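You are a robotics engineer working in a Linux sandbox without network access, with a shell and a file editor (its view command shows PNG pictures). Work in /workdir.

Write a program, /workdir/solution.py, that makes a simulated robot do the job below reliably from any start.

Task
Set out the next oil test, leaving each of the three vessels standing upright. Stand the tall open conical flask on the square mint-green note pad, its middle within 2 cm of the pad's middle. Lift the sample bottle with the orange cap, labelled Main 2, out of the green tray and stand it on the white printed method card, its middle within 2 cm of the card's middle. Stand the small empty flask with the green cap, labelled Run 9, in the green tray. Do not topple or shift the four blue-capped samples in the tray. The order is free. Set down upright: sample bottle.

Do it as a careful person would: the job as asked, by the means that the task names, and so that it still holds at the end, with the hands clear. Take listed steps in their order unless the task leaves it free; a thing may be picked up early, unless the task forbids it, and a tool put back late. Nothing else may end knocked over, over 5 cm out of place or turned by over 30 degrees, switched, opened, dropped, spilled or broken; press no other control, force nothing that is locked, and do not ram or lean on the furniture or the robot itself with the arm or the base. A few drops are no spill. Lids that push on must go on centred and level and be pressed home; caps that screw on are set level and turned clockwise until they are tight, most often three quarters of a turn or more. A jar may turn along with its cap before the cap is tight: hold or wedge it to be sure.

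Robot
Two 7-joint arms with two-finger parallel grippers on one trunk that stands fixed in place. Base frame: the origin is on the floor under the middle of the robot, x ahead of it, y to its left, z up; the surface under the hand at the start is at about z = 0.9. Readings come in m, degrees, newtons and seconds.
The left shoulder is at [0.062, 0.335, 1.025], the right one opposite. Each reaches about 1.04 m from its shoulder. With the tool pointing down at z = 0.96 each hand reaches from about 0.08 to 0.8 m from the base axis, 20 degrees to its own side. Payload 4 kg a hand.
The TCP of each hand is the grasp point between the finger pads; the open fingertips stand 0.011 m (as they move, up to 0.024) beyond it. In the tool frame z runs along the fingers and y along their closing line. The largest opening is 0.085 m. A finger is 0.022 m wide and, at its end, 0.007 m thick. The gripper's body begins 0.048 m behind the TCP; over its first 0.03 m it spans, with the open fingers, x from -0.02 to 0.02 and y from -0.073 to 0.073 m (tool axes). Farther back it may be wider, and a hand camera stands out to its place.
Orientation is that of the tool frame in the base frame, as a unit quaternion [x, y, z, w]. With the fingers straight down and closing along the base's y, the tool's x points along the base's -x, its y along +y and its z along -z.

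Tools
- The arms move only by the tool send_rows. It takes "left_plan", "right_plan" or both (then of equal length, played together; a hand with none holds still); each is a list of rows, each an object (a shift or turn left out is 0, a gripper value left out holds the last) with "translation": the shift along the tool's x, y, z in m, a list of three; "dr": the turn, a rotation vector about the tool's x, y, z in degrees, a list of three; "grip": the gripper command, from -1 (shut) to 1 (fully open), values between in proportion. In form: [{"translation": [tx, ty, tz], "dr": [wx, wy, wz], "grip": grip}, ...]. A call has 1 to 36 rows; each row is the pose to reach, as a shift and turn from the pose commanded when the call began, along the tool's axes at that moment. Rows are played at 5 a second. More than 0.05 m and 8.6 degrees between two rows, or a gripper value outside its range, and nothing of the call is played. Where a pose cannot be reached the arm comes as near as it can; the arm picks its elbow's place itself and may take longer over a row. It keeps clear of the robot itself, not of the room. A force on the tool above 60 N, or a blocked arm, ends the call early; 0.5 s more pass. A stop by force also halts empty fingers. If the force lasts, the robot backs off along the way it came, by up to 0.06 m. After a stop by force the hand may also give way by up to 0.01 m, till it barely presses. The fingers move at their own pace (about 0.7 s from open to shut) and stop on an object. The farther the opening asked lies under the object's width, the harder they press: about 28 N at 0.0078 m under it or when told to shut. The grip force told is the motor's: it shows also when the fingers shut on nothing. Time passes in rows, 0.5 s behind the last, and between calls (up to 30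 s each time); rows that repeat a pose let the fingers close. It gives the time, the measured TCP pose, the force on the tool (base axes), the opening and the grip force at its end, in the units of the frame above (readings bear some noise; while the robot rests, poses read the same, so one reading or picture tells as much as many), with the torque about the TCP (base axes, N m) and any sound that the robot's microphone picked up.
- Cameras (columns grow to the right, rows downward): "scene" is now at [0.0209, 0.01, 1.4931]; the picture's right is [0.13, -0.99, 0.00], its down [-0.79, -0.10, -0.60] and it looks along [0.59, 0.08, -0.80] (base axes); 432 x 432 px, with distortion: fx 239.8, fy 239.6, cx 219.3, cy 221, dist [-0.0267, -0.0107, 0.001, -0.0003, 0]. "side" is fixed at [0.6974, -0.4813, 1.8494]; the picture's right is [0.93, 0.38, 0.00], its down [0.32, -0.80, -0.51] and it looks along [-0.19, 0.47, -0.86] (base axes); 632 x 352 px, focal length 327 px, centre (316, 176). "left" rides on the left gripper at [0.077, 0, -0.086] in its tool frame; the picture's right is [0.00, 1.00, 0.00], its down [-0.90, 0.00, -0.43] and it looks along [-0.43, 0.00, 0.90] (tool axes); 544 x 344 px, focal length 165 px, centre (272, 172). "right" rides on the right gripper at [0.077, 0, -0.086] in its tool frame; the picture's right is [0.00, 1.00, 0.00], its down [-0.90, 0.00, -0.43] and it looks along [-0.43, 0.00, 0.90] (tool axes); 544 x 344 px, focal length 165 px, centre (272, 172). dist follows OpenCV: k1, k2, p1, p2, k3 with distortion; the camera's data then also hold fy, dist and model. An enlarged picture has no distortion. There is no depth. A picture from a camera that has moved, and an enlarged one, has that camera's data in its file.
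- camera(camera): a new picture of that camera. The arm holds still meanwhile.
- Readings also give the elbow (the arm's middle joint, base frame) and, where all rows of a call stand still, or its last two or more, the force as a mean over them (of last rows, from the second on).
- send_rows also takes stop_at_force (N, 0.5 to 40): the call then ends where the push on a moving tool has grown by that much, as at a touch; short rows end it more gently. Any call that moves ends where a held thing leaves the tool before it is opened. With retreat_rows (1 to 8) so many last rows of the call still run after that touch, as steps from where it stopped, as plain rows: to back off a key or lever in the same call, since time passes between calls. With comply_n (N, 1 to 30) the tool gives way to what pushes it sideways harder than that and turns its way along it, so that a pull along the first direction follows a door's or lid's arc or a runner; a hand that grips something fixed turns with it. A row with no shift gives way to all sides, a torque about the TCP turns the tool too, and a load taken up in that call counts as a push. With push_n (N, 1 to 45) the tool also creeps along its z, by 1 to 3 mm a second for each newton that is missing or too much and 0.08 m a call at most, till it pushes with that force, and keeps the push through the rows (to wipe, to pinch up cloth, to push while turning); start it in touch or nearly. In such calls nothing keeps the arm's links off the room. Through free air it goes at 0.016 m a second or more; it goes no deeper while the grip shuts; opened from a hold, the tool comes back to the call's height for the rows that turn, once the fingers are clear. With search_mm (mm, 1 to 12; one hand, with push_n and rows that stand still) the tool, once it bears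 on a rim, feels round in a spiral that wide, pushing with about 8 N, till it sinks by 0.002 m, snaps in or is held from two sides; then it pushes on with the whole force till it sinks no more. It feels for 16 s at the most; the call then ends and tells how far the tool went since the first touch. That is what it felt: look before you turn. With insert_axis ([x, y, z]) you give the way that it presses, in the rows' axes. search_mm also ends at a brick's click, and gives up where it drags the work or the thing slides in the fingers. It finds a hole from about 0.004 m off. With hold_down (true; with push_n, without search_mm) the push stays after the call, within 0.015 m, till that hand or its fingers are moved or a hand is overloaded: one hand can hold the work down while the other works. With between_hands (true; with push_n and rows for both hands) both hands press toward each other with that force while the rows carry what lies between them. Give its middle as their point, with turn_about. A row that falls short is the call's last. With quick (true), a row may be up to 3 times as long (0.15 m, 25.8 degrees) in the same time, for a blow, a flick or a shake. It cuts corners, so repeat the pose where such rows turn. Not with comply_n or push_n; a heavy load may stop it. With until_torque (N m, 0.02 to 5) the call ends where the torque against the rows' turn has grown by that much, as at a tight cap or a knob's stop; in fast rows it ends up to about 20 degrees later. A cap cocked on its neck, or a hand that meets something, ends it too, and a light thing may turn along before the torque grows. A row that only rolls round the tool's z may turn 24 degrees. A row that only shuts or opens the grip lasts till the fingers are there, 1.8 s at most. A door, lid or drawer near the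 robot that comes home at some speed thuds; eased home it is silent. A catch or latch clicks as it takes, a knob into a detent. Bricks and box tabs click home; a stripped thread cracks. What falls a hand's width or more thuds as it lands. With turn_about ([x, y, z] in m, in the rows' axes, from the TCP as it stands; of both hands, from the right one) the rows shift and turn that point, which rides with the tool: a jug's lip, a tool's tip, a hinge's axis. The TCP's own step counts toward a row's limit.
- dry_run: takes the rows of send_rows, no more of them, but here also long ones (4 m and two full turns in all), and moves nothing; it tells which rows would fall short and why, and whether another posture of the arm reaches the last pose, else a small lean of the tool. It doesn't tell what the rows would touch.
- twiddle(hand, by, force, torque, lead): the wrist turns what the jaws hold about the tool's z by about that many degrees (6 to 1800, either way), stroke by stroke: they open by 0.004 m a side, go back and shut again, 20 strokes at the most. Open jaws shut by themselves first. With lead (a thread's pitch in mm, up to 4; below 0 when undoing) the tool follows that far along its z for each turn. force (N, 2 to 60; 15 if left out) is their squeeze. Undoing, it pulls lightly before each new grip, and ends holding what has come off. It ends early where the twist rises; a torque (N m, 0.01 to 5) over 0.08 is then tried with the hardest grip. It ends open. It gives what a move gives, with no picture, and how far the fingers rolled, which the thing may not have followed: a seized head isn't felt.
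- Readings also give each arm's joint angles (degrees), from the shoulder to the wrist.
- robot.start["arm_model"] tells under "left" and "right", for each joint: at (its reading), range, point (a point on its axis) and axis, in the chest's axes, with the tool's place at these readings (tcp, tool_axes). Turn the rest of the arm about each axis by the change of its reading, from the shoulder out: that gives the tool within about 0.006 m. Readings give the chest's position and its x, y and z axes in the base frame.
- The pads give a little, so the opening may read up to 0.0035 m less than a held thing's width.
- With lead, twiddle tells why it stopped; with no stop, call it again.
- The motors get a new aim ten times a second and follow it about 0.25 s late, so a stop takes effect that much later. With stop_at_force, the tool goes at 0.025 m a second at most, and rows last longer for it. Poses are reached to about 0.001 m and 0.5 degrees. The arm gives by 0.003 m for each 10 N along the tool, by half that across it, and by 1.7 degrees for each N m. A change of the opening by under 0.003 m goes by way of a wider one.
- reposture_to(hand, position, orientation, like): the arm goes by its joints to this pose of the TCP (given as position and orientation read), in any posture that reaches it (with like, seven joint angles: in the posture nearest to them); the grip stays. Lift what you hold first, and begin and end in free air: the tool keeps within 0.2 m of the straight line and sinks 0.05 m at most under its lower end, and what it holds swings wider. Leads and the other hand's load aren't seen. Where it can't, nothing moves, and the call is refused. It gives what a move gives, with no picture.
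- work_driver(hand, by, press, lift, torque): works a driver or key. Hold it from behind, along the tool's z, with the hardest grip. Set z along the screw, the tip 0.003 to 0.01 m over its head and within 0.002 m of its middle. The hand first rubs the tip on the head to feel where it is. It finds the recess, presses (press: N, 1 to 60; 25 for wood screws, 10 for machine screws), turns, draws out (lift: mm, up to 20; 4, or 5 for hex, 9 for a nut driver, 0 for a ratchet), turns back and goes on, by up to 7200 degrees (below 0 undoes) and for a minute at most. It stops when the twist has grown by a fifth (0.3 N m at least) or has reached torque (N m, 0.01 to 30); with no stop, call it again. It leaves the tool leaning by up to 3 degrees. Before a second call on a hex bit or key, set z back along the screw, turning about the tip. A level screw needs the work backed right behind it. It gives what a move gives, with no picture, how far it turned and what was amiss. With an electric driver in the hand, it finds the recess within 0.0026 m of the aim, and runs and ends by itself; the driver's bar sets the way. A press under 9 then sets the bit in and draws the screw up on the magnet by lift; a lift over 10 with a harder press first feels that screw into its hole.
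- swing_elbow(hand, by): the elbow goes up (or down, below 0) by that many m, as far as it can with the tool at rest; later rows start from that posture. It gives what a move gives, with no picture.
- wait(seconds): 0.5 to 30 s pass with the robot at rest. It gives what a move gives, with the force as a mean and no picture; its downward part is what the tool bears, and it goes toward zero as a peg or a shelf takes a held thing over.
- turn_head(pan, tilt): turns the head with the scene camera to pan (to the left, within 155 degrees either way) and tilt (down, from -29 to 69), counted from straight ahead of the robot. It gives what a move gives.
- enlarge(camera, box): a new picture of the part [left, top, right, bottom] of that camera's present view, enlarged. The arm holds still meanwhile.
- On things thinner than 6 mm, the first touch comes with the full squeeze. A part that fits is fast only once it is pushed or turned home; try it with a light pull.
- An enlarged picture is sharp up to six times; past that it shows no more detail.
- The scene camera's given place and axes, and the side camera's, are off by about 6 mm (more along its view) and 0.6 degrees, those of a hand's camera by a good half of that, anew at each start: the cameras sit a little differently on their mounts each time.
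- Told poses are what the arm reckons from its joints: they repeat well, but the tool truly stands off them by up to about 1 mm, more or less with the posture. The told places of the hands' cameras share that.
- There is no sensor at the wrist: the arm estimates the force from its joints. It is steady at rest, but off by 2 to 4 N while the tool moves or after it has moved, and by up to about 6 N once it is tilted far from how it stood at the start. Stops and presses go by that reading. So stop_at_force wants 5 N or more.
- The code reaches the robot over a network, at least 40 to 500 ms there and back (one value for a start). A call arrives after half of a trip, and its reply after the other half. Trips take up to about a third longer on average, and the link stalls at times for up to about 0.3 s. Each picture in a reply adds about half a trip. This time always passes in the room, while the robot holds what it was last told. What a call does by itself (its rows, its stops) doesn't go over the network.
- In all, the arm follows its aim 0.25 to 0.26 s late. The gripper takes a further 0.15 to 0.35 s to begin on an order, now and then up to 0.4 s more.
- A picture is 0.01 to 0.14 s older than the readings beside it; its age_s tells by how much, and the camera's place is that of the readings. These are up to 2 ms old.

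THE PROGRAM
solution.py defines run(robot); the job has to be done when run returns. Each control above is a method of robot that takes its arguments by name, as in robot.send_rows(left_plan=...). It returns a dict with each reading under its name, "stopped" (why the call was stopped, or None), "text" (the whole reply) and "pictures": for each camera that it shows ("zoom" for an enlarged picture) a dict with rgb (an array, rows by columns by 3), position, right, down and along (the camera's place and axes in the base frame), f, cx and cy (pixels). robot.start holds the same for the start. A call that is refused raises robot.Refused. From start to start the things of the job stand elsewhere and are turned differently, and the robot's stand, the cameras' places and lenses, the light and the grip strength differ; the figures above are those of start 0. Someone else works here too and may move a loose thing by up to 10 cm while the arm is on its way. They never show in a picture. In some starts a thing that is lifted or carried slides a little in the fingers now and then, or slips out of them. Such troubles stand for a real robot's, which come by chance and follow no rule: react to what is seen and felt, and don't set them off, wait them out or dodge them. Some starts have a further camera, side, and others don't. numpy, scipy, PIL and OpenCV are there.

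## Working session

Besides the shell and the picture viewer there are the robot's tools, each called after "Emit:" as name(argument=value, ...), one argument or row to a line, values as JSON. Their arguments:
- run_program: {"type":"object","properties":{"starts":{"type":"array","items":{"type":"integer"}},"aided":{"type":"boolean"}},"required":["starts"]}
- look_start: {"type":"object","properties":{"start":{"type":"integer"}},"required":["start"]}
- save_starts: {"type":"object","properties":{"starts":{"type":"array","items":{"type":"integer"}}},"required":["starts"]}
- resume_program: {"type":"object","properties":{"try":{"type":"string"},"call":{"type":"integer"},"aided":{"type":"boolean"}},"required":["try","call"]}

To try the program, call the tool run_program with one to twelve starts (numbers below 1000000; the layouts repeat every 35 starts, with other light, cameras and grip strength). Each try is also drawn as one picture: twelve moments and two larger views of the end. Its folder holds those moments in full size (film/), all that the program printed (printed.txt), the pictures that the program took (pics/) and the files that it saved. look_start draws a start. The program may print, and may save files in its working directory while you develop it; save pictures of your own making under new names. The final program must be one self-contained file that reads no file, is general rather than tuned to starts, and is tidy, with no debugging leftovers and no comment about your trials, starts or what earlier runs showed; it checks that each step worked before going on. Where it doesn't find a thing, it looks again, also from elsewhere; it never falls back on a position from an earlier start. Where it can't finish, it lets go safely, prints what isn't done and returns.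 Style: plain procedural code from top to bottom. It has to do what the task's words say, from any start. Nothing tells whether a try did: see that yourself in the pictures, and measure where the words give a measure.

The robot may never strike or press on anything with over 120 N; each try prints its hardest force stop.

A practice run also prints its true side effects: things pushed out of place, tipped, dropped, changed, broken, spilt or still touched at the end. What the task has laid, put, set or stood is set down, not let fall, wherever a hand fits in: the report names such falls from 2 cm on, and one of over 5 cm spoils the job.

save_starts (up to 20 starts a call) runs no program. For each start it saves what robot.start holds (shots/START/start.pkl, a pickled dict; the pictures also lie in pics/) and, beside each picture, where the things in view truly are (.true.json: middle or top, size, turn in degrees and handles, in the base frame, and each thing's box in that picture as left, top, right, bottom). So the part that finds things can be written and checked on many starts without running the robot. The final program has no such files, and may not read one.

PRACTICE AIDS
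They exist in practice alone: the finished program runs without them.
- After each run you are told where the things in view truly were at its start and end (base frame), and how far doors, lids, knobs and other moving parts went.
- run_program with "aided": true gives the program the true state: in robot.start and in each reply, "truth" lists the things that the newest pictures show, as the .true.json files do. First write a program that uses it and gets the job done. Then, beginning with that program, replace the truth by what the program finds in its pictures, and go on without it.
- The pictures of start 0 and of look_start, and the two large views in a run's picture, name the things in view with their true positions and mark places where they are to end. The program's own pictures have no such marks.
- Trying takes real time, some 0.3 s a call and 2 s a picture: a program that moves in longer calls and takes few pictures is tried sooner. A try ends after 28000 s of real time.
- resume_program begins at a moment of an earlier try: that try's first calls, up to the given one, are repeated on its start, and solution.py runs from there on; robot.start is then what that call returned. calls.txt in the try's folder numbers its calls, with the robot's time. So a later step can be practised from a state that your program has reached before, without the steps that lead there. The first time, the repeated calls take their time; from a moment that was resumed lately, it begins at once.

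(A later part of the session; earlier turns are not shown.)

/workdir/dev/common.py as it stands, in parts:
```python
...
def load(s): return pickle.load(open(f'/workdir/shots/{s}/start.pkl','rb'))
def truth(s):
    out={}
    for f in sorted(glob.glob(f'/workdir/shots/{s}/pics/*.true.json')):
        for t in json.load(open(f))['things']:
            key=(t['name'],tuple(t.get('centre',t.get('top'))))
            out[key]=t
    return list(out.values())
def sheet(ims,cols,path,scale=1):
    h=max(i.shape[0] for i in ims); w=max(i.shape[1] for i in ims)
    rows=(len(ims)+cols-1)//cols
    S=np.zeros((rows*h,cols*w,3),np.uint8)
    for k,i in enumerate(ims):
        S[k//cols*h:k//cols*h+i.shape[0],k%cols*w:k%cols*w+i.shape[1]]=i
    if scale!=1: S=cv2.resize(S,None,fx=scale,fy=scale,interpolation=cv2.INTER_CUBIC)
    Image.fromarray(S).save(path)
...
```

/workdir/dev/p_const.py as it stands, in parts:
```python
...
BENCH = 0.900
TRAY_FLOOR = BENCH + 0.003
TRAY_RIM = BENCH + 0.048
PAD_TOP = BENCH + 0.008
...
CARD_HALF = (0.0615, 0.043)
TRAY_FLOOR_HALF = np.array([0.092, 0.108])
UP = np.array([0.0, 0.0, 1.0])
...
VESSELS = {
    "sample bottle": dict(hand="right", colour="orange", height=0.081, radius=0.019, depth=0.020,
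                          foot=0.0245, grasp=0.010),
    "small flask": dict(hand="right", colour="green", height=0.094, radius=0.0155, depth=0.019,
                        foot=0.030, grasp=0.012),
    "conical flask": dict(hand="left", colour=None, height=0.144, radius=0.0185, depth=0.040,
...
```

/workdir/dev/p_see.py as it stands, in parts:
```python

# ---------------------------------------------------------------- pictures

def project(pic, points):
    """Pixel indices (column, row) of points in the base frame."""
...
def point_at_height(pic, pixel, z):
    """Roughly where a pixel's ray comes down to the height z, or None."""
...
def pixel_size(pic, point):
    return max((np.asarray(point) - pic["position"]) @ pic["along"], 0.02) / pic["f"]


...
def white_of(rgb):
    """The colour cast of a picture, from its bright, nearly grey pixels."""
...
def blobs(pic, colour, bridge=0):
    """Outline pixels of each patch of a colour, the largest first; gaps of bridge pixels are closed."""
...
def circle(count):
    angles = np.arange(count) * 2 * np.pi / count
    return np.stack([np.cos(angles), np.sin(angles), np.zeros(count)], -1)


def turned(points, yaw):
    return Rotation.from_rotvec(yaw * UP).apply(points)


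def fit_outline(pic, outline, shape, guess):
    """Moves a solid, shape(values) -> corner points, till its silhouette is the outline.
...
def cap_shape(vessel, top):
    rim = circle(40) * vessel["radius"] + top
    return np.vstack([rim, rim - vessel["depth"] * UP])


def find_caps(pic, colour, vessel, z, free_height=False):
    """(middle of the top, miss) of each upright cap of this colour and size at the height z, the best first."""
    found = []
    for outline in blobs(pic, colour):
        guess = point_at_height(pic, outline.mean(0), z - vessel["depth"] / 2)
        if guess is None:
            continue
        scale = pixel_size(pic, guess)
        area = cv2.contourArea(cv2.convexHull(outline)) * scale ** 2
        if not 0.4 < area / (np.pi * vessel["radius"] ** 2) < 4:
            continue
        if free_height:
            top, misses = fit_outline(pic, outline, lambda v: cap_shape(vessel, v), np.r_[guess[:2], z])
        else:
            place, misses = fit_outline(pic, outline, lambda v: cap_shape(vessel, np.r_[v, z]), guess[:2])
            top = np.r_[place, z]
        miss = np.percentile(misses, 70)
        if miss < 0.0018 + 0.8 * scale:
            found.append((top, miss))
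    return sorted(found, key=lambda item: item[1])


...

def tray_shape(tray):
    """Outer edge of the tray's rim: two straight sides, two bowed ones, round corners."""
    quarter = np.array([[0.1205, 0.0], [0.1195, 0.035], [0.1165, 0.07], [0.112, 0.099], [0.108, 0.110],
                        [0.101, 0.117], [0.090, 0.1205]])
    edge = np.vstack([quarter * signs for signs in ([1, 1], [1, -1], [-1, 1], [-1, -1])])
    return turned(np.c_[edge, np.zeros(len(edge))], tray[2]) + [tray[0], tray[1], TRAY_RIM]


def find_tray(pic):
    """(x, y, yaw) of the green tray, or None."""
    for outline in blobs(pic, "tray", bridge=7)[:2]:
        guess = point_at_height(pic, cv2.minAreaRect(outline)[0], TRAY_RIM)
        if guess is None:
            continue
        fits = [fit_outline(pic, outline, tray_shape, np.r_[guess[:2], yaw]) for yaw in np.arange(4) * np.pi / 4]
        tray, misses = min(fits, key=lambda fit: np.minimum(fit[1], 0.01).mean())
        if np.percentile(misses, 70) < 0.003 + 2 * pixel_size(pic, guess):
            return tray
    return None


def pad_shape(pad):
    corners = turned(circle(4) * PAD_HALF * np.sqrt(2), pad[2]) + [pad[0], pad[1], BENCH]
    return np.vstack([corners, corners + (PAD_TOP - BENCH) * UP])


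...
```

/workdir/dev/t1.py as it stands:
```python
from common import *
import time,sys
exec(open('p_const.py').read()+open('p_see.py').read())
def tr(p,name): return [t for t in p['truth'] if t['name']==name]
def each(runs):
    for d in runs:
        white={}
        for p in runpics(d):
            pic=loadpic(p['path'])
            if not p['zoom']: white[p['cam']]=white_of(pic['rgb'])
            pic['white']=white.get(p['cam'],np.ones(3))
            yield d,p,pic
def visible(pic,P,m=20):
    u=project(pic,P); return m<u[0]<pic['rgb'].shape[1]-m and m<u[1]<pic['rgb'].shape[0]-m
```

View /workdir/view/a.png

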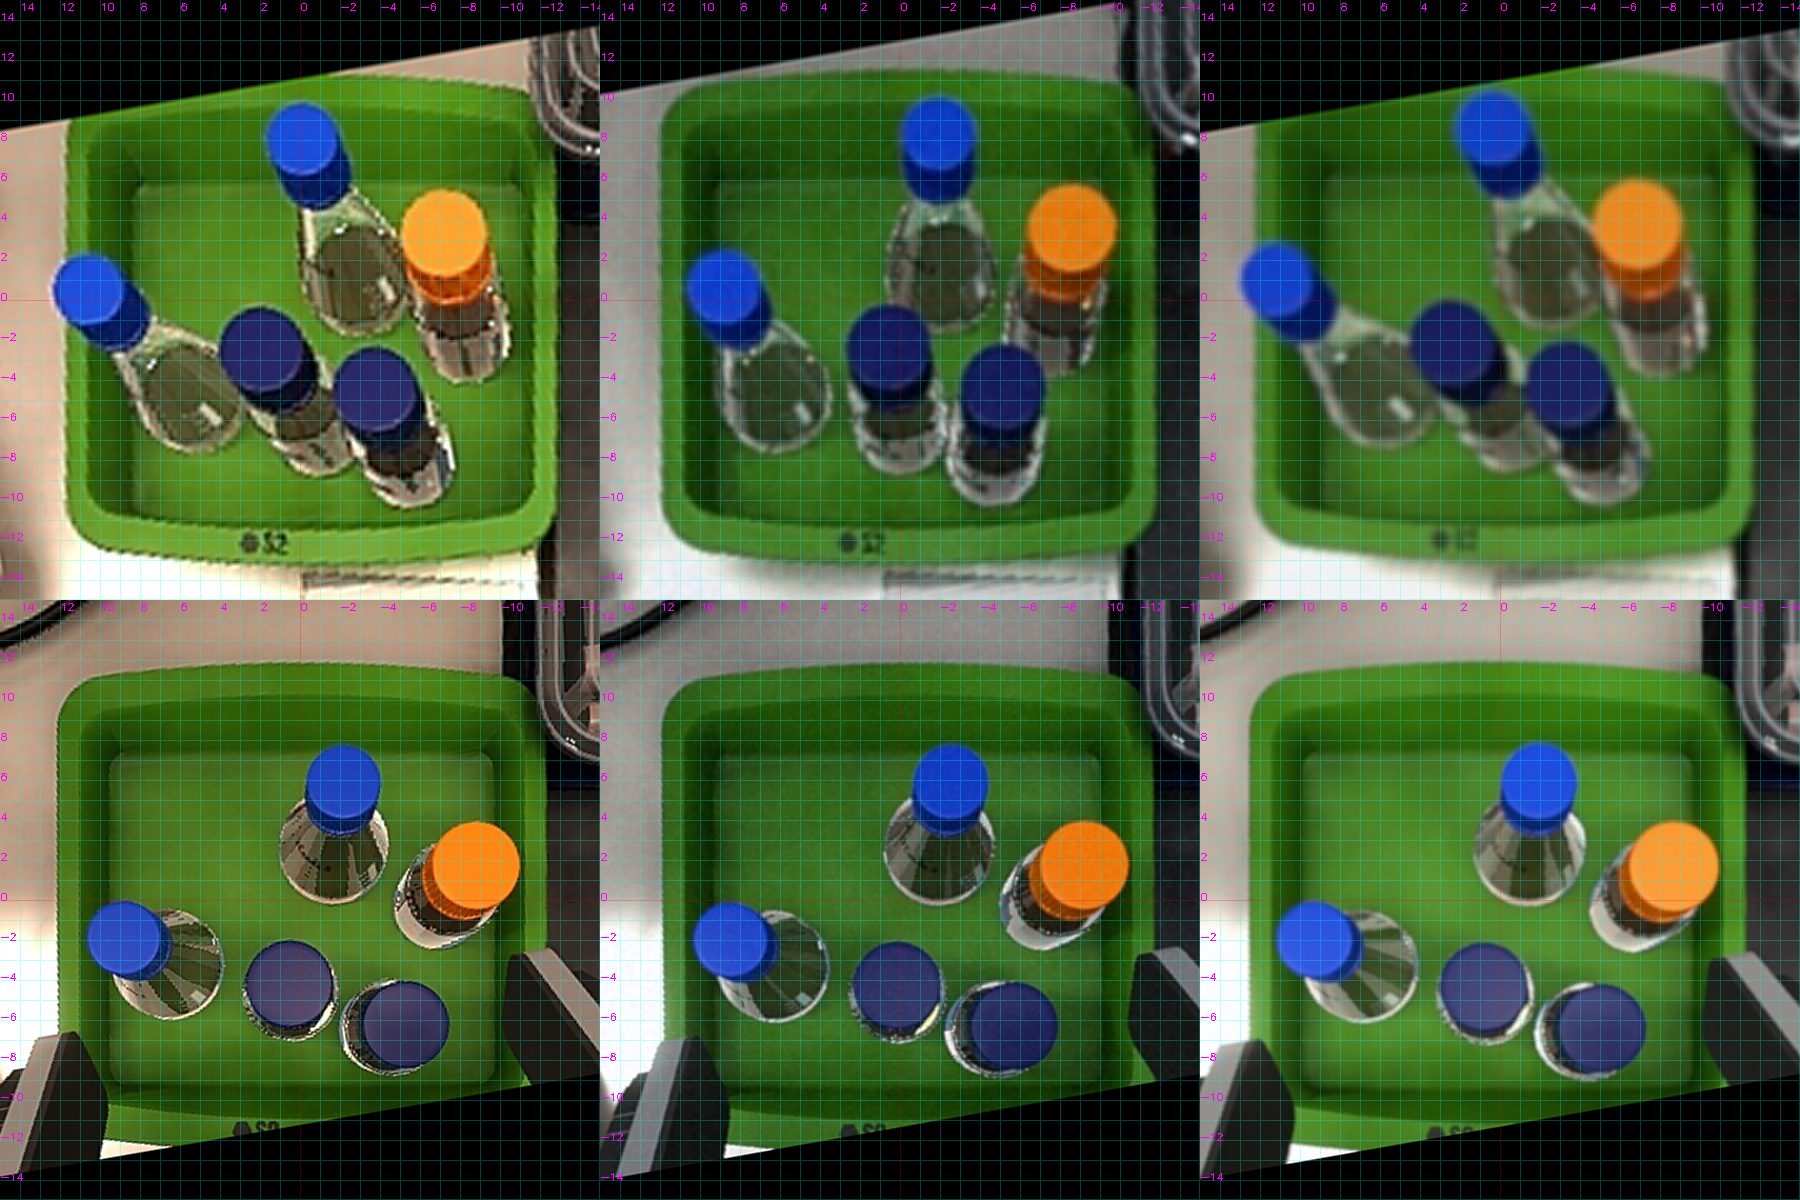

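```bash
cd /workdir/dev; cat > t4.py <<'E'
exec(open('t1.py').read())
data=[]
for d in sorted(glob.glob('../runs/005_*')):
    s=int(d.split('start')[1]); card=np.array([t for t in truth(s) if t['name']=='method card'][0]['centre']); tray=card+[0.169,0.045,0.003]
    for _,p,pic in each([d]):
        if p['cam']!='right': continue
        b=blobs(pic,'tray',7)
        if not b: continue
        o=cv2.convexHull(b[0],returnPoints=False)[:,0]
        H,W=pic['rgb'].shape[:2]
        pts=b[0]
        hull=cv2.convexHull(pts)
        keep=np.array([abs(cv2.pointPolygonTest(hull,(float(u),float(v)),True))<1.0 and 3<u<W-4 and 3<v<H-4 for u,v in pts])
        pts=pts[keep][::6]
        if pic['position'][2]<1.15 or cv2.contourArea(b[0])<3000 or len(pts)<10: continue
        rays=pic['along']+np.outer((pts[:,0]+.5-pic['cx'])/pic['f'],pic['right'])+np.outer((pts[:,1]+.5-pic['cy'])/pic['f'],pic['down'])
        data.append((np.tile(pic['position']-[tray[0],tray[1],0],(len(pts),1)),rays))
print(len(data))
O=np.vstack([a for a,b in data]); D=np.vstack([b for a,b in data])
def res(v):
    z,cx,cy,a,b,bow,r=v
    P=O+D*((z-O[:,2])/D[:,2])[:,None]
    x=np.abs(P[:,0]-cx); y=np.abs(P[:,1]-cy)
    q=np.stack([x+bow*(y/0.1)**2-a+r,y-b+r],1)
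    return np.linalg.norm(np.maximum(q,0),axis=1)+np.minimum(q.max(1),0)-r
f=least_squares(res,[0.94,0,0,0.125,0.125,0.008,0.02],loss='cauchy',f_scale=0.002)
print(np.round(f.x,4),np.percentile(np.abs(res(f.x)),[50,70,90]))
E
python t4.py
```

```text
206
[ 9.351e-01  3.000e-04 -2.500e-03  1.272e-01  1.272e-01  6.000e-03
  2.250e-02] [0.00166736 0.0027908  0.00502568]
```

```bash
cd /workdir/dev; python - <<'E'
import re
s=open('p_see.py').read()
a=s.index('def tray_shape'); b=s.index('def pad_shape')
s=s[:a]+'''def tray_shape(tray):
    """The tray's rim, a square with round corners, and its foot."""
    corner = circle(24)
    rim = corner * 0.028 + np.sign(np.round(corner, 6)) * (TRAY_HALF - 0.028)
    foot = circle(4) * TRAY_FLOOR_HALF * np.sqrt(2)
    return np.vstack([turned(rim, tray[2]) + [tray[0], tray[1], TRAY_RIM],
                      turned(foot, tray[2] + np.pi / 4) + [tray[0], tray[1], BENCH]])


def find_tray(pic):
    """(x, y, yaw) of the green tray, or None."""
    for outline in blobs(pic, "tray", bridge=7)[:2]:
        guess = point_at_height(pic, cv2.minAreaRect(outline)[0], TRAY_RIM)
        if guess is None:
            continue
        fits = [fit_outline(pic, outline, tray_shape, np.r_[guess[:2], yaw]) for yaw in np.arange(3) * np.pi / 6]
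        tray, misses = min(fits, key=lambda fit: np.minimum(fit[1], 0.01).mean())
        if np.percentile(misses, 70) < 0.004 + 2 * pixel_size(pic, guess):
            return tray
    return None


'''+s[b:]
open('p_see.py','w').write(s)
s=open('p_const.py').read()
s=s.replace('TRAY_RIM = BENCH + 0.048','TRAY_RIM = BENCH + 0.037').replace('TRAY_FLOOR_HALF = np.array([0.092, 0.108])','TRAY_HALF = 0.126\nTRAY_FLOOR_HALF = 0.096')
open('p_const.py','w').write(s)
E
cat > t2.py <<'E'
exec(open('t1.py').read())
for d in sorted(glob.glob('../runs/005_*')):
    s=int(d.split('start')[1]); card=np.array([t for t in truth(s) if t['name']=='method card'][0]['centre']); tray=card+[0.169,0.045,0.003]
    L=list(each([d])); o=''
    for _,p,pic in L[2:12]:
        t0=time.time(); t=find_tray(pic); o+=f" {p['cam'][0]}{'z' if p['zoom'] else ''}:"+('-' if t is None else str(np.round([(t[0]-tray[0])*1e3,(t[1]-tray[1])*1e3,(np.degrees(t[2])+45)%90-45]).astype(int).tolist()).replace(' ',''))
    print(s,o)
for s in range(20):
    card=np.array([t for t in truth(s) if t['name']=='method card'][0]['centre']); tray=card+[0.169,0.045,0.003]
    o=''
    for c,pic in load(s)['pictures'].items():
        pic['white']=white_of(pic['rgb']); t=find_tray(pic);  o+=f" {c}:"+('-' if t is None else str(np.round([(t[0]-tray[0])*1e3,(t[1]-tray[1])*1e3,(np.degrees(t[2])+45)%90-45]).astype(int).tolist()).replace(' ',''))
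    print(s,o)
E
python t2.py
```

```text
1  s:[-26,9,-1] r:[-4,-2,2] r:[-1,-1,2] rz:- r:[1,-2,1] rz:- r:[-3,-1,1] rz:- r:[-3,-2,0] rz:-
10  s:[-5,11,3] r:[-1,-4,1] r:[-1,-5,1] rz:- r:[-2,-5,1] rz:- r:[-3,-5,1] rz:- r:- rz:-
11  s:[0,1,2] r:[-5,1,3] r:[0,0,1] rz:- r:[-1,-2,1] rz:- r:[-2,2,1] rz:- r:[-2,-1,0] rz:-
3  s:[-12,6,1] r:[-5,-3,2] r:[-3,-2,1] rz:- r:[1,-2,1] rz:- r:[-7,-4,0] rz:- r:- rz:-
4  s:[-31,-1,-1] r:[-3,-3,2] r:[0,-2,1] rz:- r:[0,-2,1] rz:- r:[-2,0,1] rz:- r:[0,-1,0] rz:-
5  s:[-21,-3,0] r:- r:[3,-4,1] rz:- r:[2,-5,1] rz:- r:[7,0,-1] rz:- r:- rz:-
6  s:[-3,1,-4] r:[-2,-5,2] r:[0,-4,1] rz:- r:[2,-6,1] rz:- r:[-3,-6,1] rz:- r:[-4,-5,1] rz:-
7  s:[2,6,1] r:[1,-1,1] r:[1,-1,1] rz:- r:[1,-1,1] rz:- r:[0,0,1] rz:- r:[-2,0,1] rz:-
8  s:[-4,-1,2] r:- r:- rz:- r:- rz:- r:- rz:- r:- rz:-
9  s:[5,10,2] r:[-1,-7,1] r:[1,-5,1] rz:- r:- rz:- r:- rz:- r:- rz:-
0  scene:[-21,20,2] right:[-18,-3,-1] left:- side:[-3,-4,2]
1  scene:[-26,10,1] right:[-4,-8,-1] left:- side:-
2  scene:- right:- left:- side:[-1,5,1]
3  scene:[-12,5,1] right:[-19,0,1] left:- side:[10,1,1]
4  scene:[-32,1,-1] right:[-4,-10,1] left:- side:[1,-9,2]
5  scene:[-23,-2,1] right:- left:- side:[1,-6,0]
6  scene:[-2,-2,-7] right:[-5,5,1] left:- side:[4,-10,1]
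7  scene:[-1,4,-1] right:- left:- side:[4,0,1]
8  scene:[5,1,-3] right:- left:- side:[-7,-2,2]
9  scene:[3,12,2] right:- left:- side:[0,-10,-1]
10  scene:[-6,11,4] right:[-5,3,-2] left:- side:[7,1,1]
11  scene:[-2,2,2] right:[0,-9,0] left:- side:[5,2,0]
12  scene:[-3,-8,4] right:[-4,-8,-2] left:- side:[2,-4,2]
13  scene:[-4,-1,2] right:- left:- side:[-5,3,0]
14  scene:[-3,11,3] right:[-8,-8,1] left:- side:[12,1,0]
15  scene:[4,-1,0] right:[-10,0,2] left:- side:[11,-3,3]
16  scene:[5,4,2] right:- left:- side:-
17  scene:[-21,3,1] right:- left:- side:[0,1,-1]
18  scene:[-1,-9,2] right:[-5,-2,1] left:- side:[-1,-3,-1]
19  scene:[-16,8,1] right:[-8,-8,-1] left:- side:[-6,11,1]
```

```bash
cd /workdir/dev; cat > t3.py <<'E'
exec(open('t1.py').read())
ims=[]
for s in (8,9,5):
    d=f'../runs/005_start{s}'
    card=np.array([t for t in truth(s) if t['name']=='method card'][0]['centre']); tray=card+[0.169,0.045,0.003]
    L=list(each([d]))
    for _,p,pic in (L[3],L[4],L[6]):
        im=pic['rgb'].copy(); k=1
        print(s,pic['white'])
        for o in blobs(pic,'tray',7)[:3]: cv2.polylines(im,[(o*k+k//2).astype(np.int32)],True,(255,0,0),1)
        sh=tray_shape(np.r_[tray[:2],0])
        for u in project(pic,sh): cv2.circle(im,tuple(((u+0.5)*k).astype(int).tolist()),1,(255,255,0),-1)
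        ims.append(im)
sheet(ims,3,'../view/a.png')
E
python t3.py
```

```text
8 [1.03578947 0.99545455 0.97079472]
8 [1.04       0.995086   0.96710526]
8 [1.03791469 0.99090909 0.97297297]
9 [1.07228916 1.         0.92982456]
9 [1.06738544 0.9984375  0.93474715]
9 [1.07616708 0.99543379 0.93009119]
5 [1.05304212 0.98507463 0.96137339]
5 [1.04904051 0.98336106 0.96992481]
5 [1.05343511 0.98031496 0.96682464]
```

View /workdir/view/a.png

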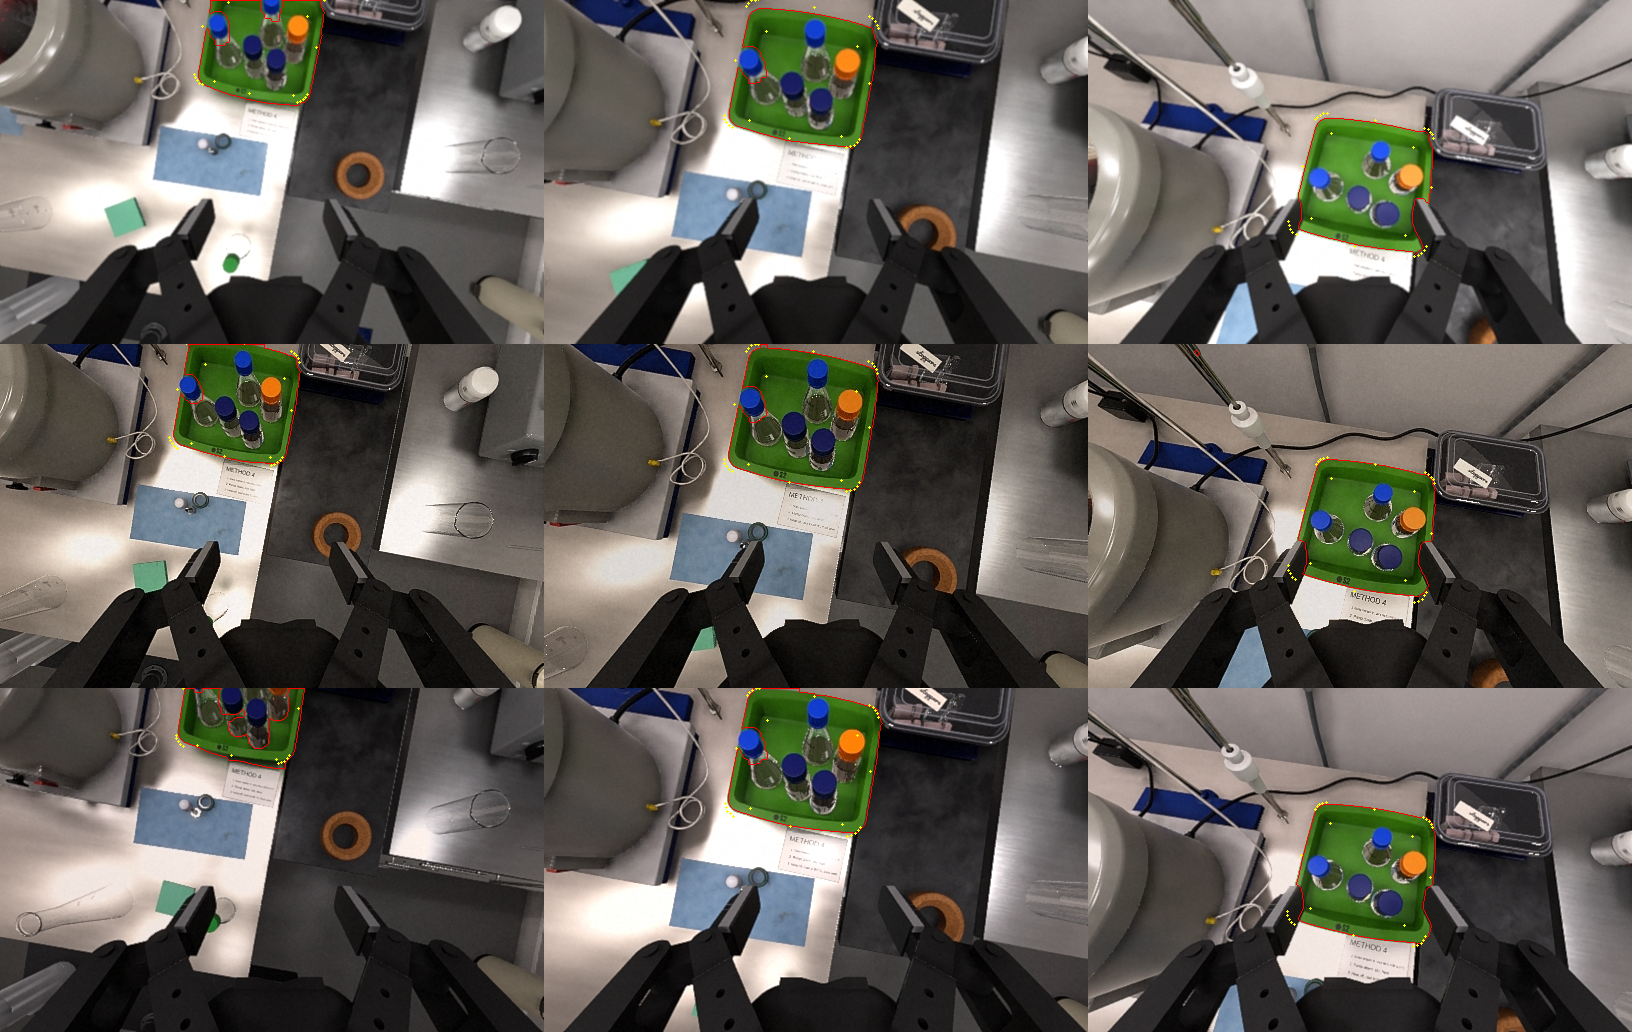

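```bash
cd /workdir/dev; python - <<'E'
s=open('p_see.py').read()
a=s.index('def tray_shape'); b=s.index('def find_tray')
s=s[:a]+'''def tray_shape(tray):
    """The tray's rim, with two bowed sides and round corners, and its foot."""
    quarter = np.array([[0.127, 0.0], [0.126, 0.04], [0.124, 0.075], [0.120, 0.105], [0.116, 0.117],
                        [0.108, 0.124], [0.097, 0.127], [0.095, 0.11]])
    quarter = np.c_[quarter, [TRAY_RIM] * 7 + [BENCH]]
    corners = np.vstack([quarter * [x, y, 1] for x in (1, -1) for y in (1, -1)])
    return turned(corners, tray[2]) + [tray[0], tray[1], 0]


'''+s[b:]
s=s.replace("tray_shape, np.r_[guess[:2], yaw]) for yaw in np.arange(3) * np.pi / 6]","tray_shape, np.r_[guess[:2], yaw]) for yaw in np.arange(4) * np.pi / 4]")
s=s.replace("if np.percentile(misses, 70) < 0.004 + 2 * pixel_size(pic, guess):","if np.percentile(misses, 70) < 0.006 + 2 * pixel_size(pic, guess):")
open('p_see.py','w').write(s)
s=open('p_const.py').read()
s=s.replace('TRAY_HALF = 0.126\n','')
open('p_const.py','w').write(s)
E
sed -i 's/+45)%90-45/+90)%180-90/g' t2.py; python t2.py | head -12
cat > t5.py <<'E'
exec(open('t1.py').read())
# caps and pad against truth
import collections
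st=collections.defaultdict(list)
for d in sorted(glob.glob('../runs/005_*')):
    s=int(d.split('start')[1]); card=np.array([t for t in truth(s) if t['name']=='method card'][0]['centre']); tray=card+[0.169,0.045,0.003]
    blue=[tray+d for d in ([-0.063,-0.046,0.039],[-0.045,0.005,0.039],[-0.027,0.074,0.046],[0.038,-0.018,0.046])]
    T=[]
    for _,p,pic in each([d]):
        if p['truth']: T=p['truth']
        for nm,ves,up in (('sample bottle','sample bottle',0.042),('sample flask','small flask',0.0485)):
            V=VESSELS[ves]
            c=[np.array(t['centre']) for t in T if t['name']==nm and not any(np.linalg.norm(np.array(t['centre'])-b)<0.01 for b in blue)]
            if not c or p['cam']=='left': continue
            top=c[0]+[0,0,up]
            if not visible(pic,top): continue
            dist=np.linalg.norm(pic['position']-top)
            f=find_caps(pic,V['colour'],V,top[2])
            near='held' if dist<0.14 else 'near' if dist<0.26 else 'far'
            e=None if not f else np.round((f[0][0]-top)*1e3,1)
            g=find_caps(pic,V['colour'],V,top[2],True) if near!='far' else []
            e2=None if not g else np.round((g[0][0]-top)*1e3,1)
            st[ves,p['cam'],near,p['zoom']].append((s,p['n'],e,e2,len(f)))
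for k,v in sorted(st.items()):
    E=np.array([x[2] for x in v if x[2] is not None]); E2=np.array([x[3] for x in v if x[3] is not None])
    print(k,len(v),'miss',[(x[0],x[1]) for x in v if x[2] is None],'multi',[(x[0],x[1]) for x in v if x[4]>1])
    if len(E): print('   fixed mean',E.mean(0).round(1),'sd',E.std(0).round(1),'max',np.abs(E).max(0))
    if len(E2): print('   free',len(E2),'mean',E2.mean(0).round(1),'sd',E2.std(0).round(1),'max',np.abs(E2).max(0))
E
python t5.py
```

```text
1  s:[-25,9,-1] r:[-6,-2,1] r:[-2,-2,0] rz:- r:[0,-2,0] rz:[4,-6,4] r:[0,-2,0] rz:- r:[0,-2,0] rz:-
10  s:[-4,9,-83] r:[-1,-4,1] r:[-1,-5,1] rz:- r:[0,-6,1] rz:[13,-4,-81] r:[-1,-6,1] rz:- r:[-1,-6,2] rz:-
11  s:[2,0,2] r:[-4,0,2] r:[-1,-1,-1] rz:- r:[1,-2,2] rz:[5,3,7] r:[-2,4,-1] rz:- r:- rz:-
3  s:[-11,5,1] r:[-8,-2,2] r:[-3,-3,-1] rz:- r:[-1,-2,0] rz:- r:[-2,-3,1] rz:- r:[-2,-3,1] rz:-
4  s:[-31,-1,-1] r:[-5,-3,2] r:[-1,-2,0] rz:- r:[1,-2,1] rz:[1,-1,1] r:[-1,1,-1] rz:- r:[2,-1,1] rz:-
5  s:[-20,-4,0] r:- r:[4,-5,0] rz:- r:[4,-6,1] rz:[11,-2,7] r:[3,-1,0] rz:- r:- rz:-
6  s:[-2,1,-3] r:[-4,-5,1] r:[0,-4,1] rz:- r:[1,-7,1] rz:- r:[1,-7,1] rz:- r:[1,-6,1] rz:-
7  s:[5,4,-85] r:[2,-1,1] r:[1,-1,1] rz:- r:[2,-2,0] rz:[5,-4,4] r:[2,-1,0] rz:- r:[2,0,0] rz:-
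8  s:[-1,-3,3] r:- r:[-2,-6,-90] rz:- r:[4,-2,-90] rz:- r:- rz:- r:- rz:-
9  s:[7,8,2] r:[-5,-6,1] r:[1,-7,-2] rz:- r:[5,-2,-1] rz:- r:[-2,-4,-90] rz:- r:- rz:-
0  scene:[-19,19,2] right:[-12,-3,-1] left:- side:[-3,-4,0]
1  scene:[-25,10,1] right:[-2,-7,-1] left:- side:[-5,-11,1]
('sample bottle', 'right', 'far', False) 40 miss [(1, 47), (10, 9), (10, 11), (10, 14), (10, 48), (11, 9), (11, 11), (11, 14), (11, 48), (3, 9), (3, 14), (3, 64), (4, 9), (4, 11), (4, 14), (4, 47), (5, 11), (5, 14), (5, 49), (5, 52), (5, 59), (6, 9), (6, 14), (6, 48), (7, 11), (7, 14), (7, 48)] multi []
   fixed mean [-2.9 -0.3  0. ] sd [3.7 2.2 0. ] max [10.8  3.9  0. ]
('sample bottle', 'right', 'far', True) 10 miss [(1, 15), (10, 15), (11, 15), (3, 15), (4, 15), (5, 15), (7, 15)] multi []
   fixed mean [ 0.1 -0.8  0. ] sd [1.7 3.2 0. ] max [2.2 4.9 0. ]
('sample bottle', 'right', 'held', False) 82 miss [(1, 33), (1, 36), (1, 38), (1, 40), (10, 27), (10, 36), (10, 38), (11, 23), (11, 25), (11, 27), (11, 31), (11, 33), (11, 36), (11, 38), (11, 41), (4, 23), (4, 27), (4, 31), (4, 33), (4, 36), (4, 38), (4, 40), (5, 27), (5, 31), (5, 33), (7, 33), (7, 36), (7, 38), (7, 41)] multi []
   fixed mean [ 0.4 -4.   0. ] sd [ 3.9 16.2  0. ] max [ 23.9 119.5   0. ]
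   free 82 mean [ 2.5 -0.5  6.1] sd [1.3 2.  4.5] max [ 5.6  4.4 14.1]
('sample bottle', 'right', 'held', True) 17 miss [(10, 28), (11, 28), (11, 39), (3, 45), (5, 28), (8, 28)] multi []
   fixed mean [ 1.8 -1.5  0. ] sd [1.6 2.1 0. ] max [5.1 4.5 0. ]
   free 15 mean [ 2.2 -1.3  2.2] sd [1.4 2.1 5.8] max [ 5.1  4.6 11.1]
('sample bottle', 'right', 'near', False) 54 miss [(1, 60), (10, 17), (10, 61), (11, 17), (11, 20), (11, 61), (3, 77), (3, 79), (4, 17), (4, 20), (4, 60), (5, 20), (5, 62), (5, 64), (6, 61), (6, 63), (7, 61), (8, 63), (9, 61), (9, 63)] multi []
   fixed mean [ 0.1 -0.6  0. ] sd [1.8 2.4 0. ] max [4.8 7.9 0. ]
   free 49 mean [1.4 0.6 8.2] sd [ 2.2  7.1 15. ] max [ 5.8 29.6 58. ]
('sample bottle', 'right', 'near', True) 34 miss [(1, 44), (10, 45), (11, 18), (11, 21), (11, 45), (4, 44), (6, 45), (7, 45)] multi []
   fixed mean [ 0.3 -1.   0. ] sd [1.7 1.7 0. ] max [4.5 4.6 0. ]
   free 34 mean [ 2.  -0.3  8.6] sd [1.5 1.8 5.4] max [ 5.9  3.6 16.8]
('sample bottle', 'scene', 'far', False) 40 miss [(1, 102), (11, 107), (3, 119), (5, 29), (5, 35), (5, 105), (6, 111), (7, 103), (9, 103)] multi []
   fixed mean [-0.3  2.7  0. ] sd [15.2  5.8  0. ] max [34.9 13.3  0. ]
('small flask', 'right', 'far', False) 10 miss [(10, 9), (5, 9), (6, 9), (7, 9), (8, 9), (9, 9)] multi []
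   fixed mean [-4.4  2.3  0. ] sd [1.4 2.1 0. ] max [6.3 4.3 0. ]
('small flask', 'right', 'held', False) 80 miss [(8, 54)] multi []
   fixed mean [ 0.9 -1.   0. ] sd [2.1 2.  0. ] max [5.8 5.2 0. ]
   free 80 mean [ 0.7 -1.1 -1.5] sd [1.9 1.9 5.3] max [ 4.9  5.3 16.4]
('small flask', 'right', 'held', True) 20 miss [] multi []
   fixed mean [ 1.  -0.6  0. ] sd [2.  1.9 0. ] max [4.7 4.8 0. ]
   free 20 mean [ 0.9 -0.7 -1.3] sd [2.  1.7 4.4] max [4.7 4.7 9.5]
('small flask', 'right', 'near', False) 30 miss [(8, 48), (8, 51)] multi []
   fixed mean [ 1.  -0.8  0. ] sd [2.  1.7 0. ] max [5.2 4.9 0. ]
   free 30 mean [ 0.7 -1.1 -8.4] sd [2.2 1.7 9.5] max [ 5.4  4.4 35.6]
('small flask', 'right', 'near', True) 30 miss [] multi []
   fixed mean [ 0.8 -0.6  0. ] sd [2.  1.6 0. ] max [5.1 4.3 0. ]
   free 30 mean [ 0.7 -0.7 -0.4] sd [2.1 1.5 4.9] max [ 5.2  4.2 11.6]
('small flask', 'scene', 'far', False) 40 miss [(1, 8), (1, 29), (1, 34), (1, 102), (4, 103), (5, 105), (9, 103)] multi []
   fixed mean [5.3 2.2 0. ] sd [8.5 4.6 0. ] max [28.2 10.7  0. ]
```

```bash
cd /workdir/dev; cat > t6.py <<'E'
exec(open('t1.py').read())
want={1:[15,33,44,47],10:[15,17,27,28],11:[18,23,28,39],4:[17,23,44,60],5:[20,28,62,29],8:[28,48,54,51]}
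ims=[]
for s,ns in want.items():
    d=f'../runs/005_start{s}'
    card=np.array([t for t in truth(s) if t['name']=='method card'][0]['centre']); tray=card+[0.169,0.045,0.003]
    blue=[tray+d for d in ([-0.063,-0.046,0.039],[-0.045,0.005,0.039],[-0.027,0.074,0.046],[0.038,-0.018,0.046])]
    T=[]
    for _,p,pic in each([d]):
        if p['truth']: T=p['truth']
        if p['n'] not in ns: continue
        nm,ves,up=('sample bottle','sample bottle',0.042) if not(s==8 and p['n']>40) else ('sample flask','small flask',0.0485)
        V=VESSELS[ves]
        top=[np.array(t['centre']) for t in T if t['name']==nm and not any(np.linalg.norm(np.array(t['centre'])-b)<0.01 for b in blue)][0]+[0,0,up]
        u=project(pic,top-0.01*UP); h=0.04/pixel_size(pic,top); k=140/h
        M=np.array([[k,0,140-k*u[0]],[0,k,140-k*u[1]]])
        im=cv2.warpAffine(pic['rgb'],M,(280,280),flags=cv2.INTER_CUBIC)
        f=lambda q:(np.c_[q,np.ones(len(q))]@M.T).astype(np.int32)
        for o in blobs(pic,V['colour']): cv2.polylines(im,[f(o)],True,(255,0,255),1)
        for q in f(project(pic,cap_shape(V,top))): cv2.circle(im,tuple(q.tolist()),1,(0,255,255),-1)
        cv2.putText(im,f"{s} {p['n']} {p['cam']} {p['zoom']}",(2,12),0,0.45,(255,255,255))
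        ims.append(im)
sheet(ims,6,'../view/a.png')
E
python t6.py
```

```text
(no output)
```

View /workdir/view/a.png

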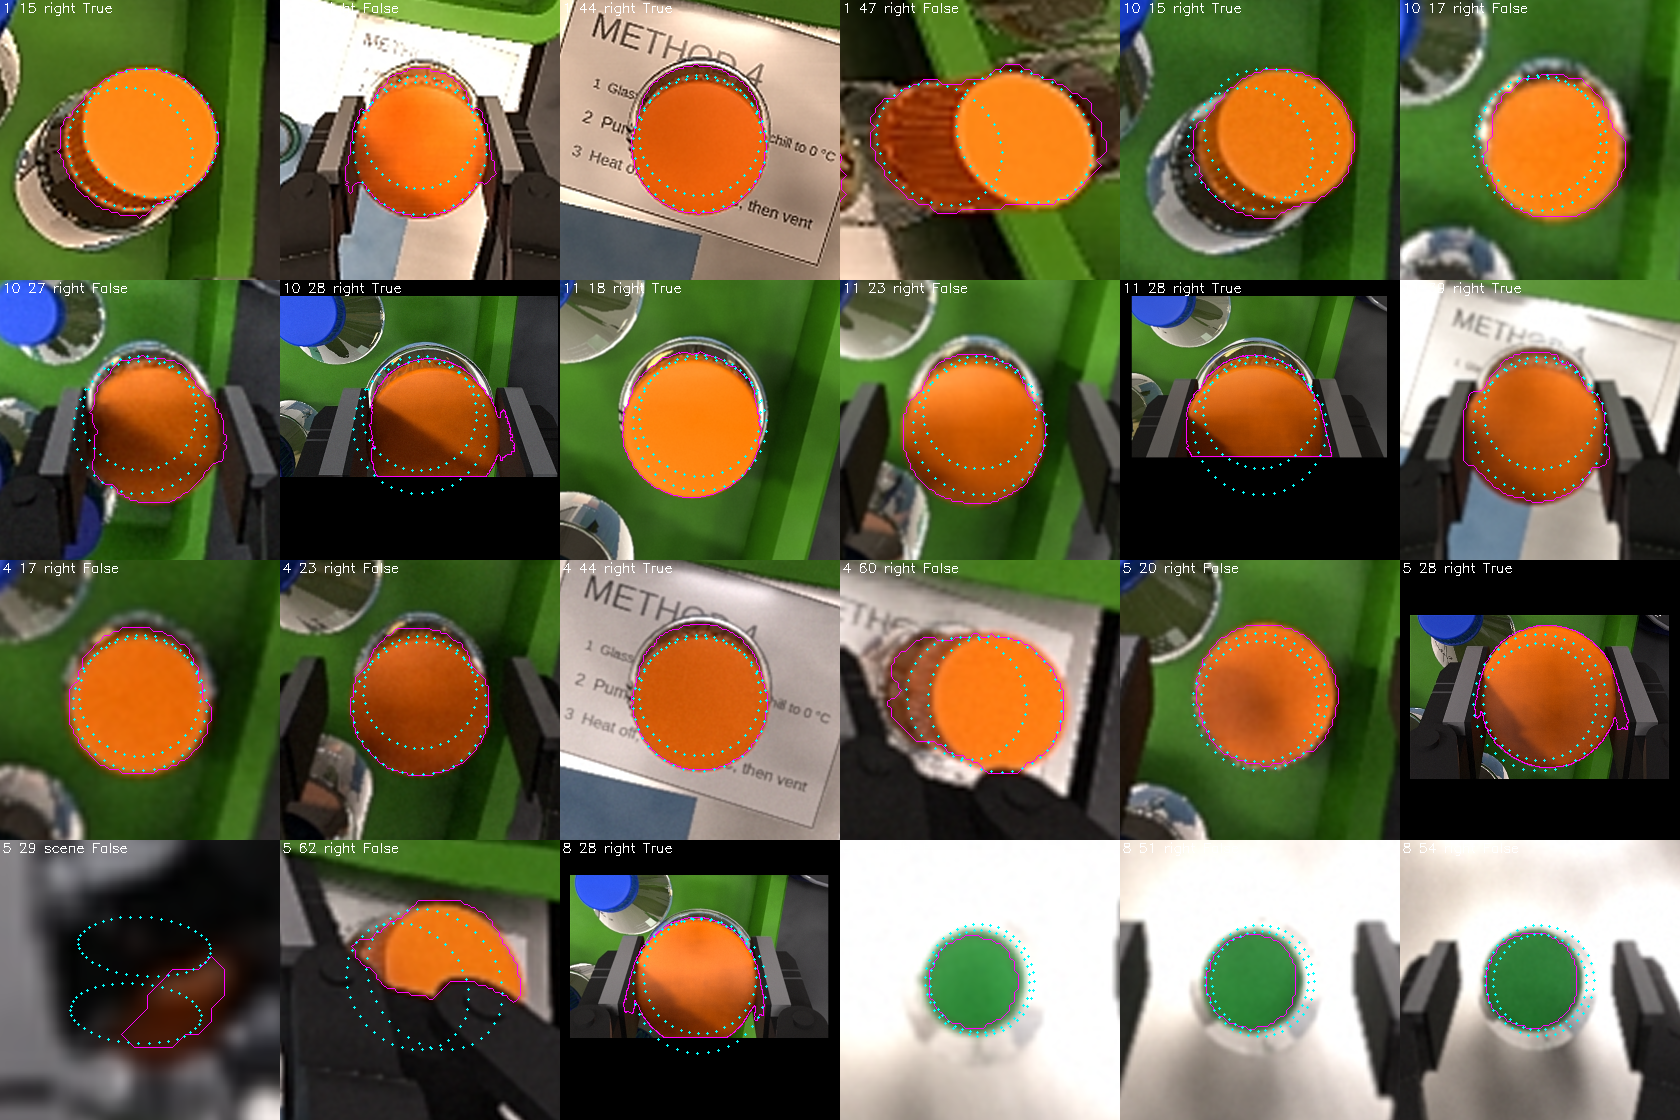

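```bash
cd /workdir; grep -h "EVENT\|MOVED" runs/00[45]*/log.txt | cut -c1-260; grep -l EVENT runs/00[45]*/log.txt; grep -B4 -A6 "EVENT LOST" runs/005_start3/log.txt | cut -c1-300
```

```text
#28 EVENT SLID bottle lift [  0.  -0. -12.] 1 0.0384
#82    see conical [0.324, 0.353, 0.972] tilt 0 rel [-33.  77. -92.] MOVED
#28 EVENT LOST bottle lift stopped in row 7 (right hand): the held thing left the tool; the commanded pose is now the measured one [ 0.8079 -0.2471  1.0703] [ 0.813 -0.247  0.942] 0
#82    see conical [0.421, 0.243, 0.972] tilt 0 rel [ 19.  76. -93.] MOVED
#86    see conical [0.425, 0.256, 0.972] tilt 0 rel [  4.  13. -93.] MOVED
#82    see conical [0.432, 0.282, 0.972] tilt 0 rel [ 64.  23. -93.] MOVED
#86    see conical [0.445, 0.287, 0.972] tilt 0 rel [ 13.   5. -93.] MOVED
runs/005_start10/log.txt
runs/005_start3/log.txt
#24   grip 0.038 35.4 [-0.2, 0.0, -0.7] None
#25    see bottle [0.813, -0.246, 0.942] tilt 1 rel [  5.   1. -41.] 
#26 lift right t 31.1 [ 0.808 -0.247  1.083] err [ -0.   -0.  -12.8] 0.3 stopped in row 7 (right hand): the held thing left the tool; the commanded pose is now the measured one [-8, 55, -58, 33, 48, 79, -5] F [-1.0, 0.7, 0.6] w 0.0 28.9 []
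#28    see bottle [0.813, -0.247, 0.942] tilt 0 rel [   5.    0. -128.] 
#28 EVENT LOST bottle lift stopped in row 7 (right hand): the held thing left the tool; the commanded pose is now the measured one [ 0.8079 -0.2471  1.0703] [ 0.813 -0.247  0.942] 0
#29   grip 0.0573 0.1 [-0.7, 0.4, -0.7] None
#30  right t 34.0 [ 0.808 -0.247  1.12 ] err [-0.3  0.8  0.5] 0.2  [-1, 56, -56, 14, 48, 90, 2] F [-0.3, -0.1, -2.0] w 0.0573 0.0 []
#32    see bottle [0.813, -0.247, 0.942] tilt 0 rel [   5.   -0. -179.] 
#33 pre right t 35.3 [ 0.809 -0.248  1.083] err [-0.3  0.3 -0.1] 0.2  [-7, 55, -56, 29, 47, 81, -3] F [-0.8, 0.1, -0.2] w 0.0573 0.0 []
#35    see bottle [0.813, -0.247, 0.942] tilt 0 rel [   4.    1. -141.] 
#36 pre right t 36.6 [ 0.809 -0.248  1.023] err [ 0.8 -1.2  0. ] 0.2  [-12, 56, -58, 42, 49, 72, -9] F [-1.8, 0.6, -0.8] w 0.0573 0.1 []
```

```bash
cd /workdir/dev; sed -i 's/height=0.081, radius=0.019, depth=0.020/height=0.081, radius=0.0195, depth=0.026/' p_const.py; sed -i 's/if miss < 0.0018 + 0.8 \* scale:/if miss < 0.003 + 0.8 * scale:/' p_see.py; python t5.py
```

```text
('sample bottle', 'right', 'far', False) 40 miss [] multi [(5, 49)]
   fixed mean [ 1.8 -0.5  0. ] sd [4.7 1.9 0. ] max [12.1  4.3  0. ]
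('sample bottle', 'right', 'far', True) 10 miss [] multi []
   fixed mean [ 0.2 -1.   0. ] sd [1.5 2.3 0. ] max [2.7 4.5 0. ]
('sample bottle', 'right', 'held', False) 82 miss [(11, 33), (11, 36)] multi [(1, 38), (11, 38), (8, 38)]
   fixed mean [ 0.8 -1.2  0. ] sd [1.9 2.  0. ] max [5.3 4.9 0. ]
   free 82 mean [ 1.8 -0.7  3.1] sd [1.3 2.  4.5] max [ 4.9  4.6 11.2]
('sample bottle', 'right', 'held', True) 17 miss [(3, 45)] multi [(11, 39), (8, 39)]
   fixed mean [ 1.1 -1.2  0. ] sd [1.7 2.  0. ] max [5.2 4.3 0. ]
   free 17 mean [ 1.3 -1.2 -1.2] sd [1.5 2.2 5.9] max [ 4.4  5.2 13.3]
('sample bottle', 'right', 'near', False) 54 miss [(11, 63), (3, 79), (5, 64), (6, 63), (8, 63), (9, 63)] multi []
   fixed mean [ 0.3 -0.5  0. ] sd [1.8 2.3 0. ] max [5.  7.3 0. ]
   free 53 mean [ 1.1 -2.2 -2. ] sd [ 2.4  8.5 22.2] max [ 8.4 36.  76.2]
('sample bottle', 'right', 'near', True) 34 miss [] multi []
   fixed mean [ 0.4 -0.7  0. ] sd [1.7 1.9 0. ] max [4.7 4.7 0. ]
   free 34 mean [ 1.3 -0.4  3.5] sd [1.5 1.9 5.1] max [ 5.3  4.  11.7]
('sample bottle', 'scene', 'far', False) 40 miss [(11, 107), (3, 119), (5, 29), (5, 35), (5, 105), (6, 34), (7, 103), (9, 34)] multi []
   fixed mean [5.7 1.9 0. ] sd [14.8  6.2  0. ] max [31.4 12.7  0. ]
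('small flask', 'right', 'far', False) 10 miss [(10, 9), (5, 9), (6, 9), (7, 9), (8, 9), (9, 9)] multi []
   fixed mean [-4.4  2.3  0. ] sd [1.4 2.1 0. ] max [6.3 4.3 0. ]
('small flask', 'right', 'held', False) 80 miss [] multi []
   fixed mean [ 0.9 -1.   0. ] sd [2.1 2.1 0. ] max [5.8 5.2 0. ]
   free 80 mean [ 0.7 -1.1 -1.5] sd [1.9 1.9 5.3] max [ 4.9  5.3 16.4]
('small flask', 'right', 'held', True) 20 miss [] multi []
   fixed mean [ 1.  -0.6  0. ] sd [2.  1.9 0. ] max [4.7 4.8 0. ]
   free 20 mean [ 0.9 -0.7 -1.3] sd [2.  1.7 4.4] max [4.7 4.7 9.5]
('small flask', 'right', 'near', False) 30 miss [] multi []
   fixed mean [ 0.8 -0.6  0. ] sd [2.  1.8 0. ] max [5.2 4.9 0. ]
   free 30 mean [ 0.7 -1.1 -8.4] sd [2.2 1.7 9.5] max [ 5.4  4.4 35.6]
('small flask', 'right', 'near', True) 30 miss [] multi []
   fixed mean [ 0.8 -0.6  0. ] sd [2.  1.6 0. ] max [5.1 4.3 0. ]
   free 30 mean [ 0.7 -0.7 -0.4] sd [2.1 1.5 4.9] max [ 5.2  4.2 11.6]
('small flask', 'scene', 'far', False) 40 miss [(1, 8), (1, 29), (1, 34), (1, 102), (4, 103), (5, 105), (9, 103)] multi []
   fixed mean [5.3 2.2 0. ] sd [8.5 4.6 0. ] max [28.2 10.7  0. ]
```

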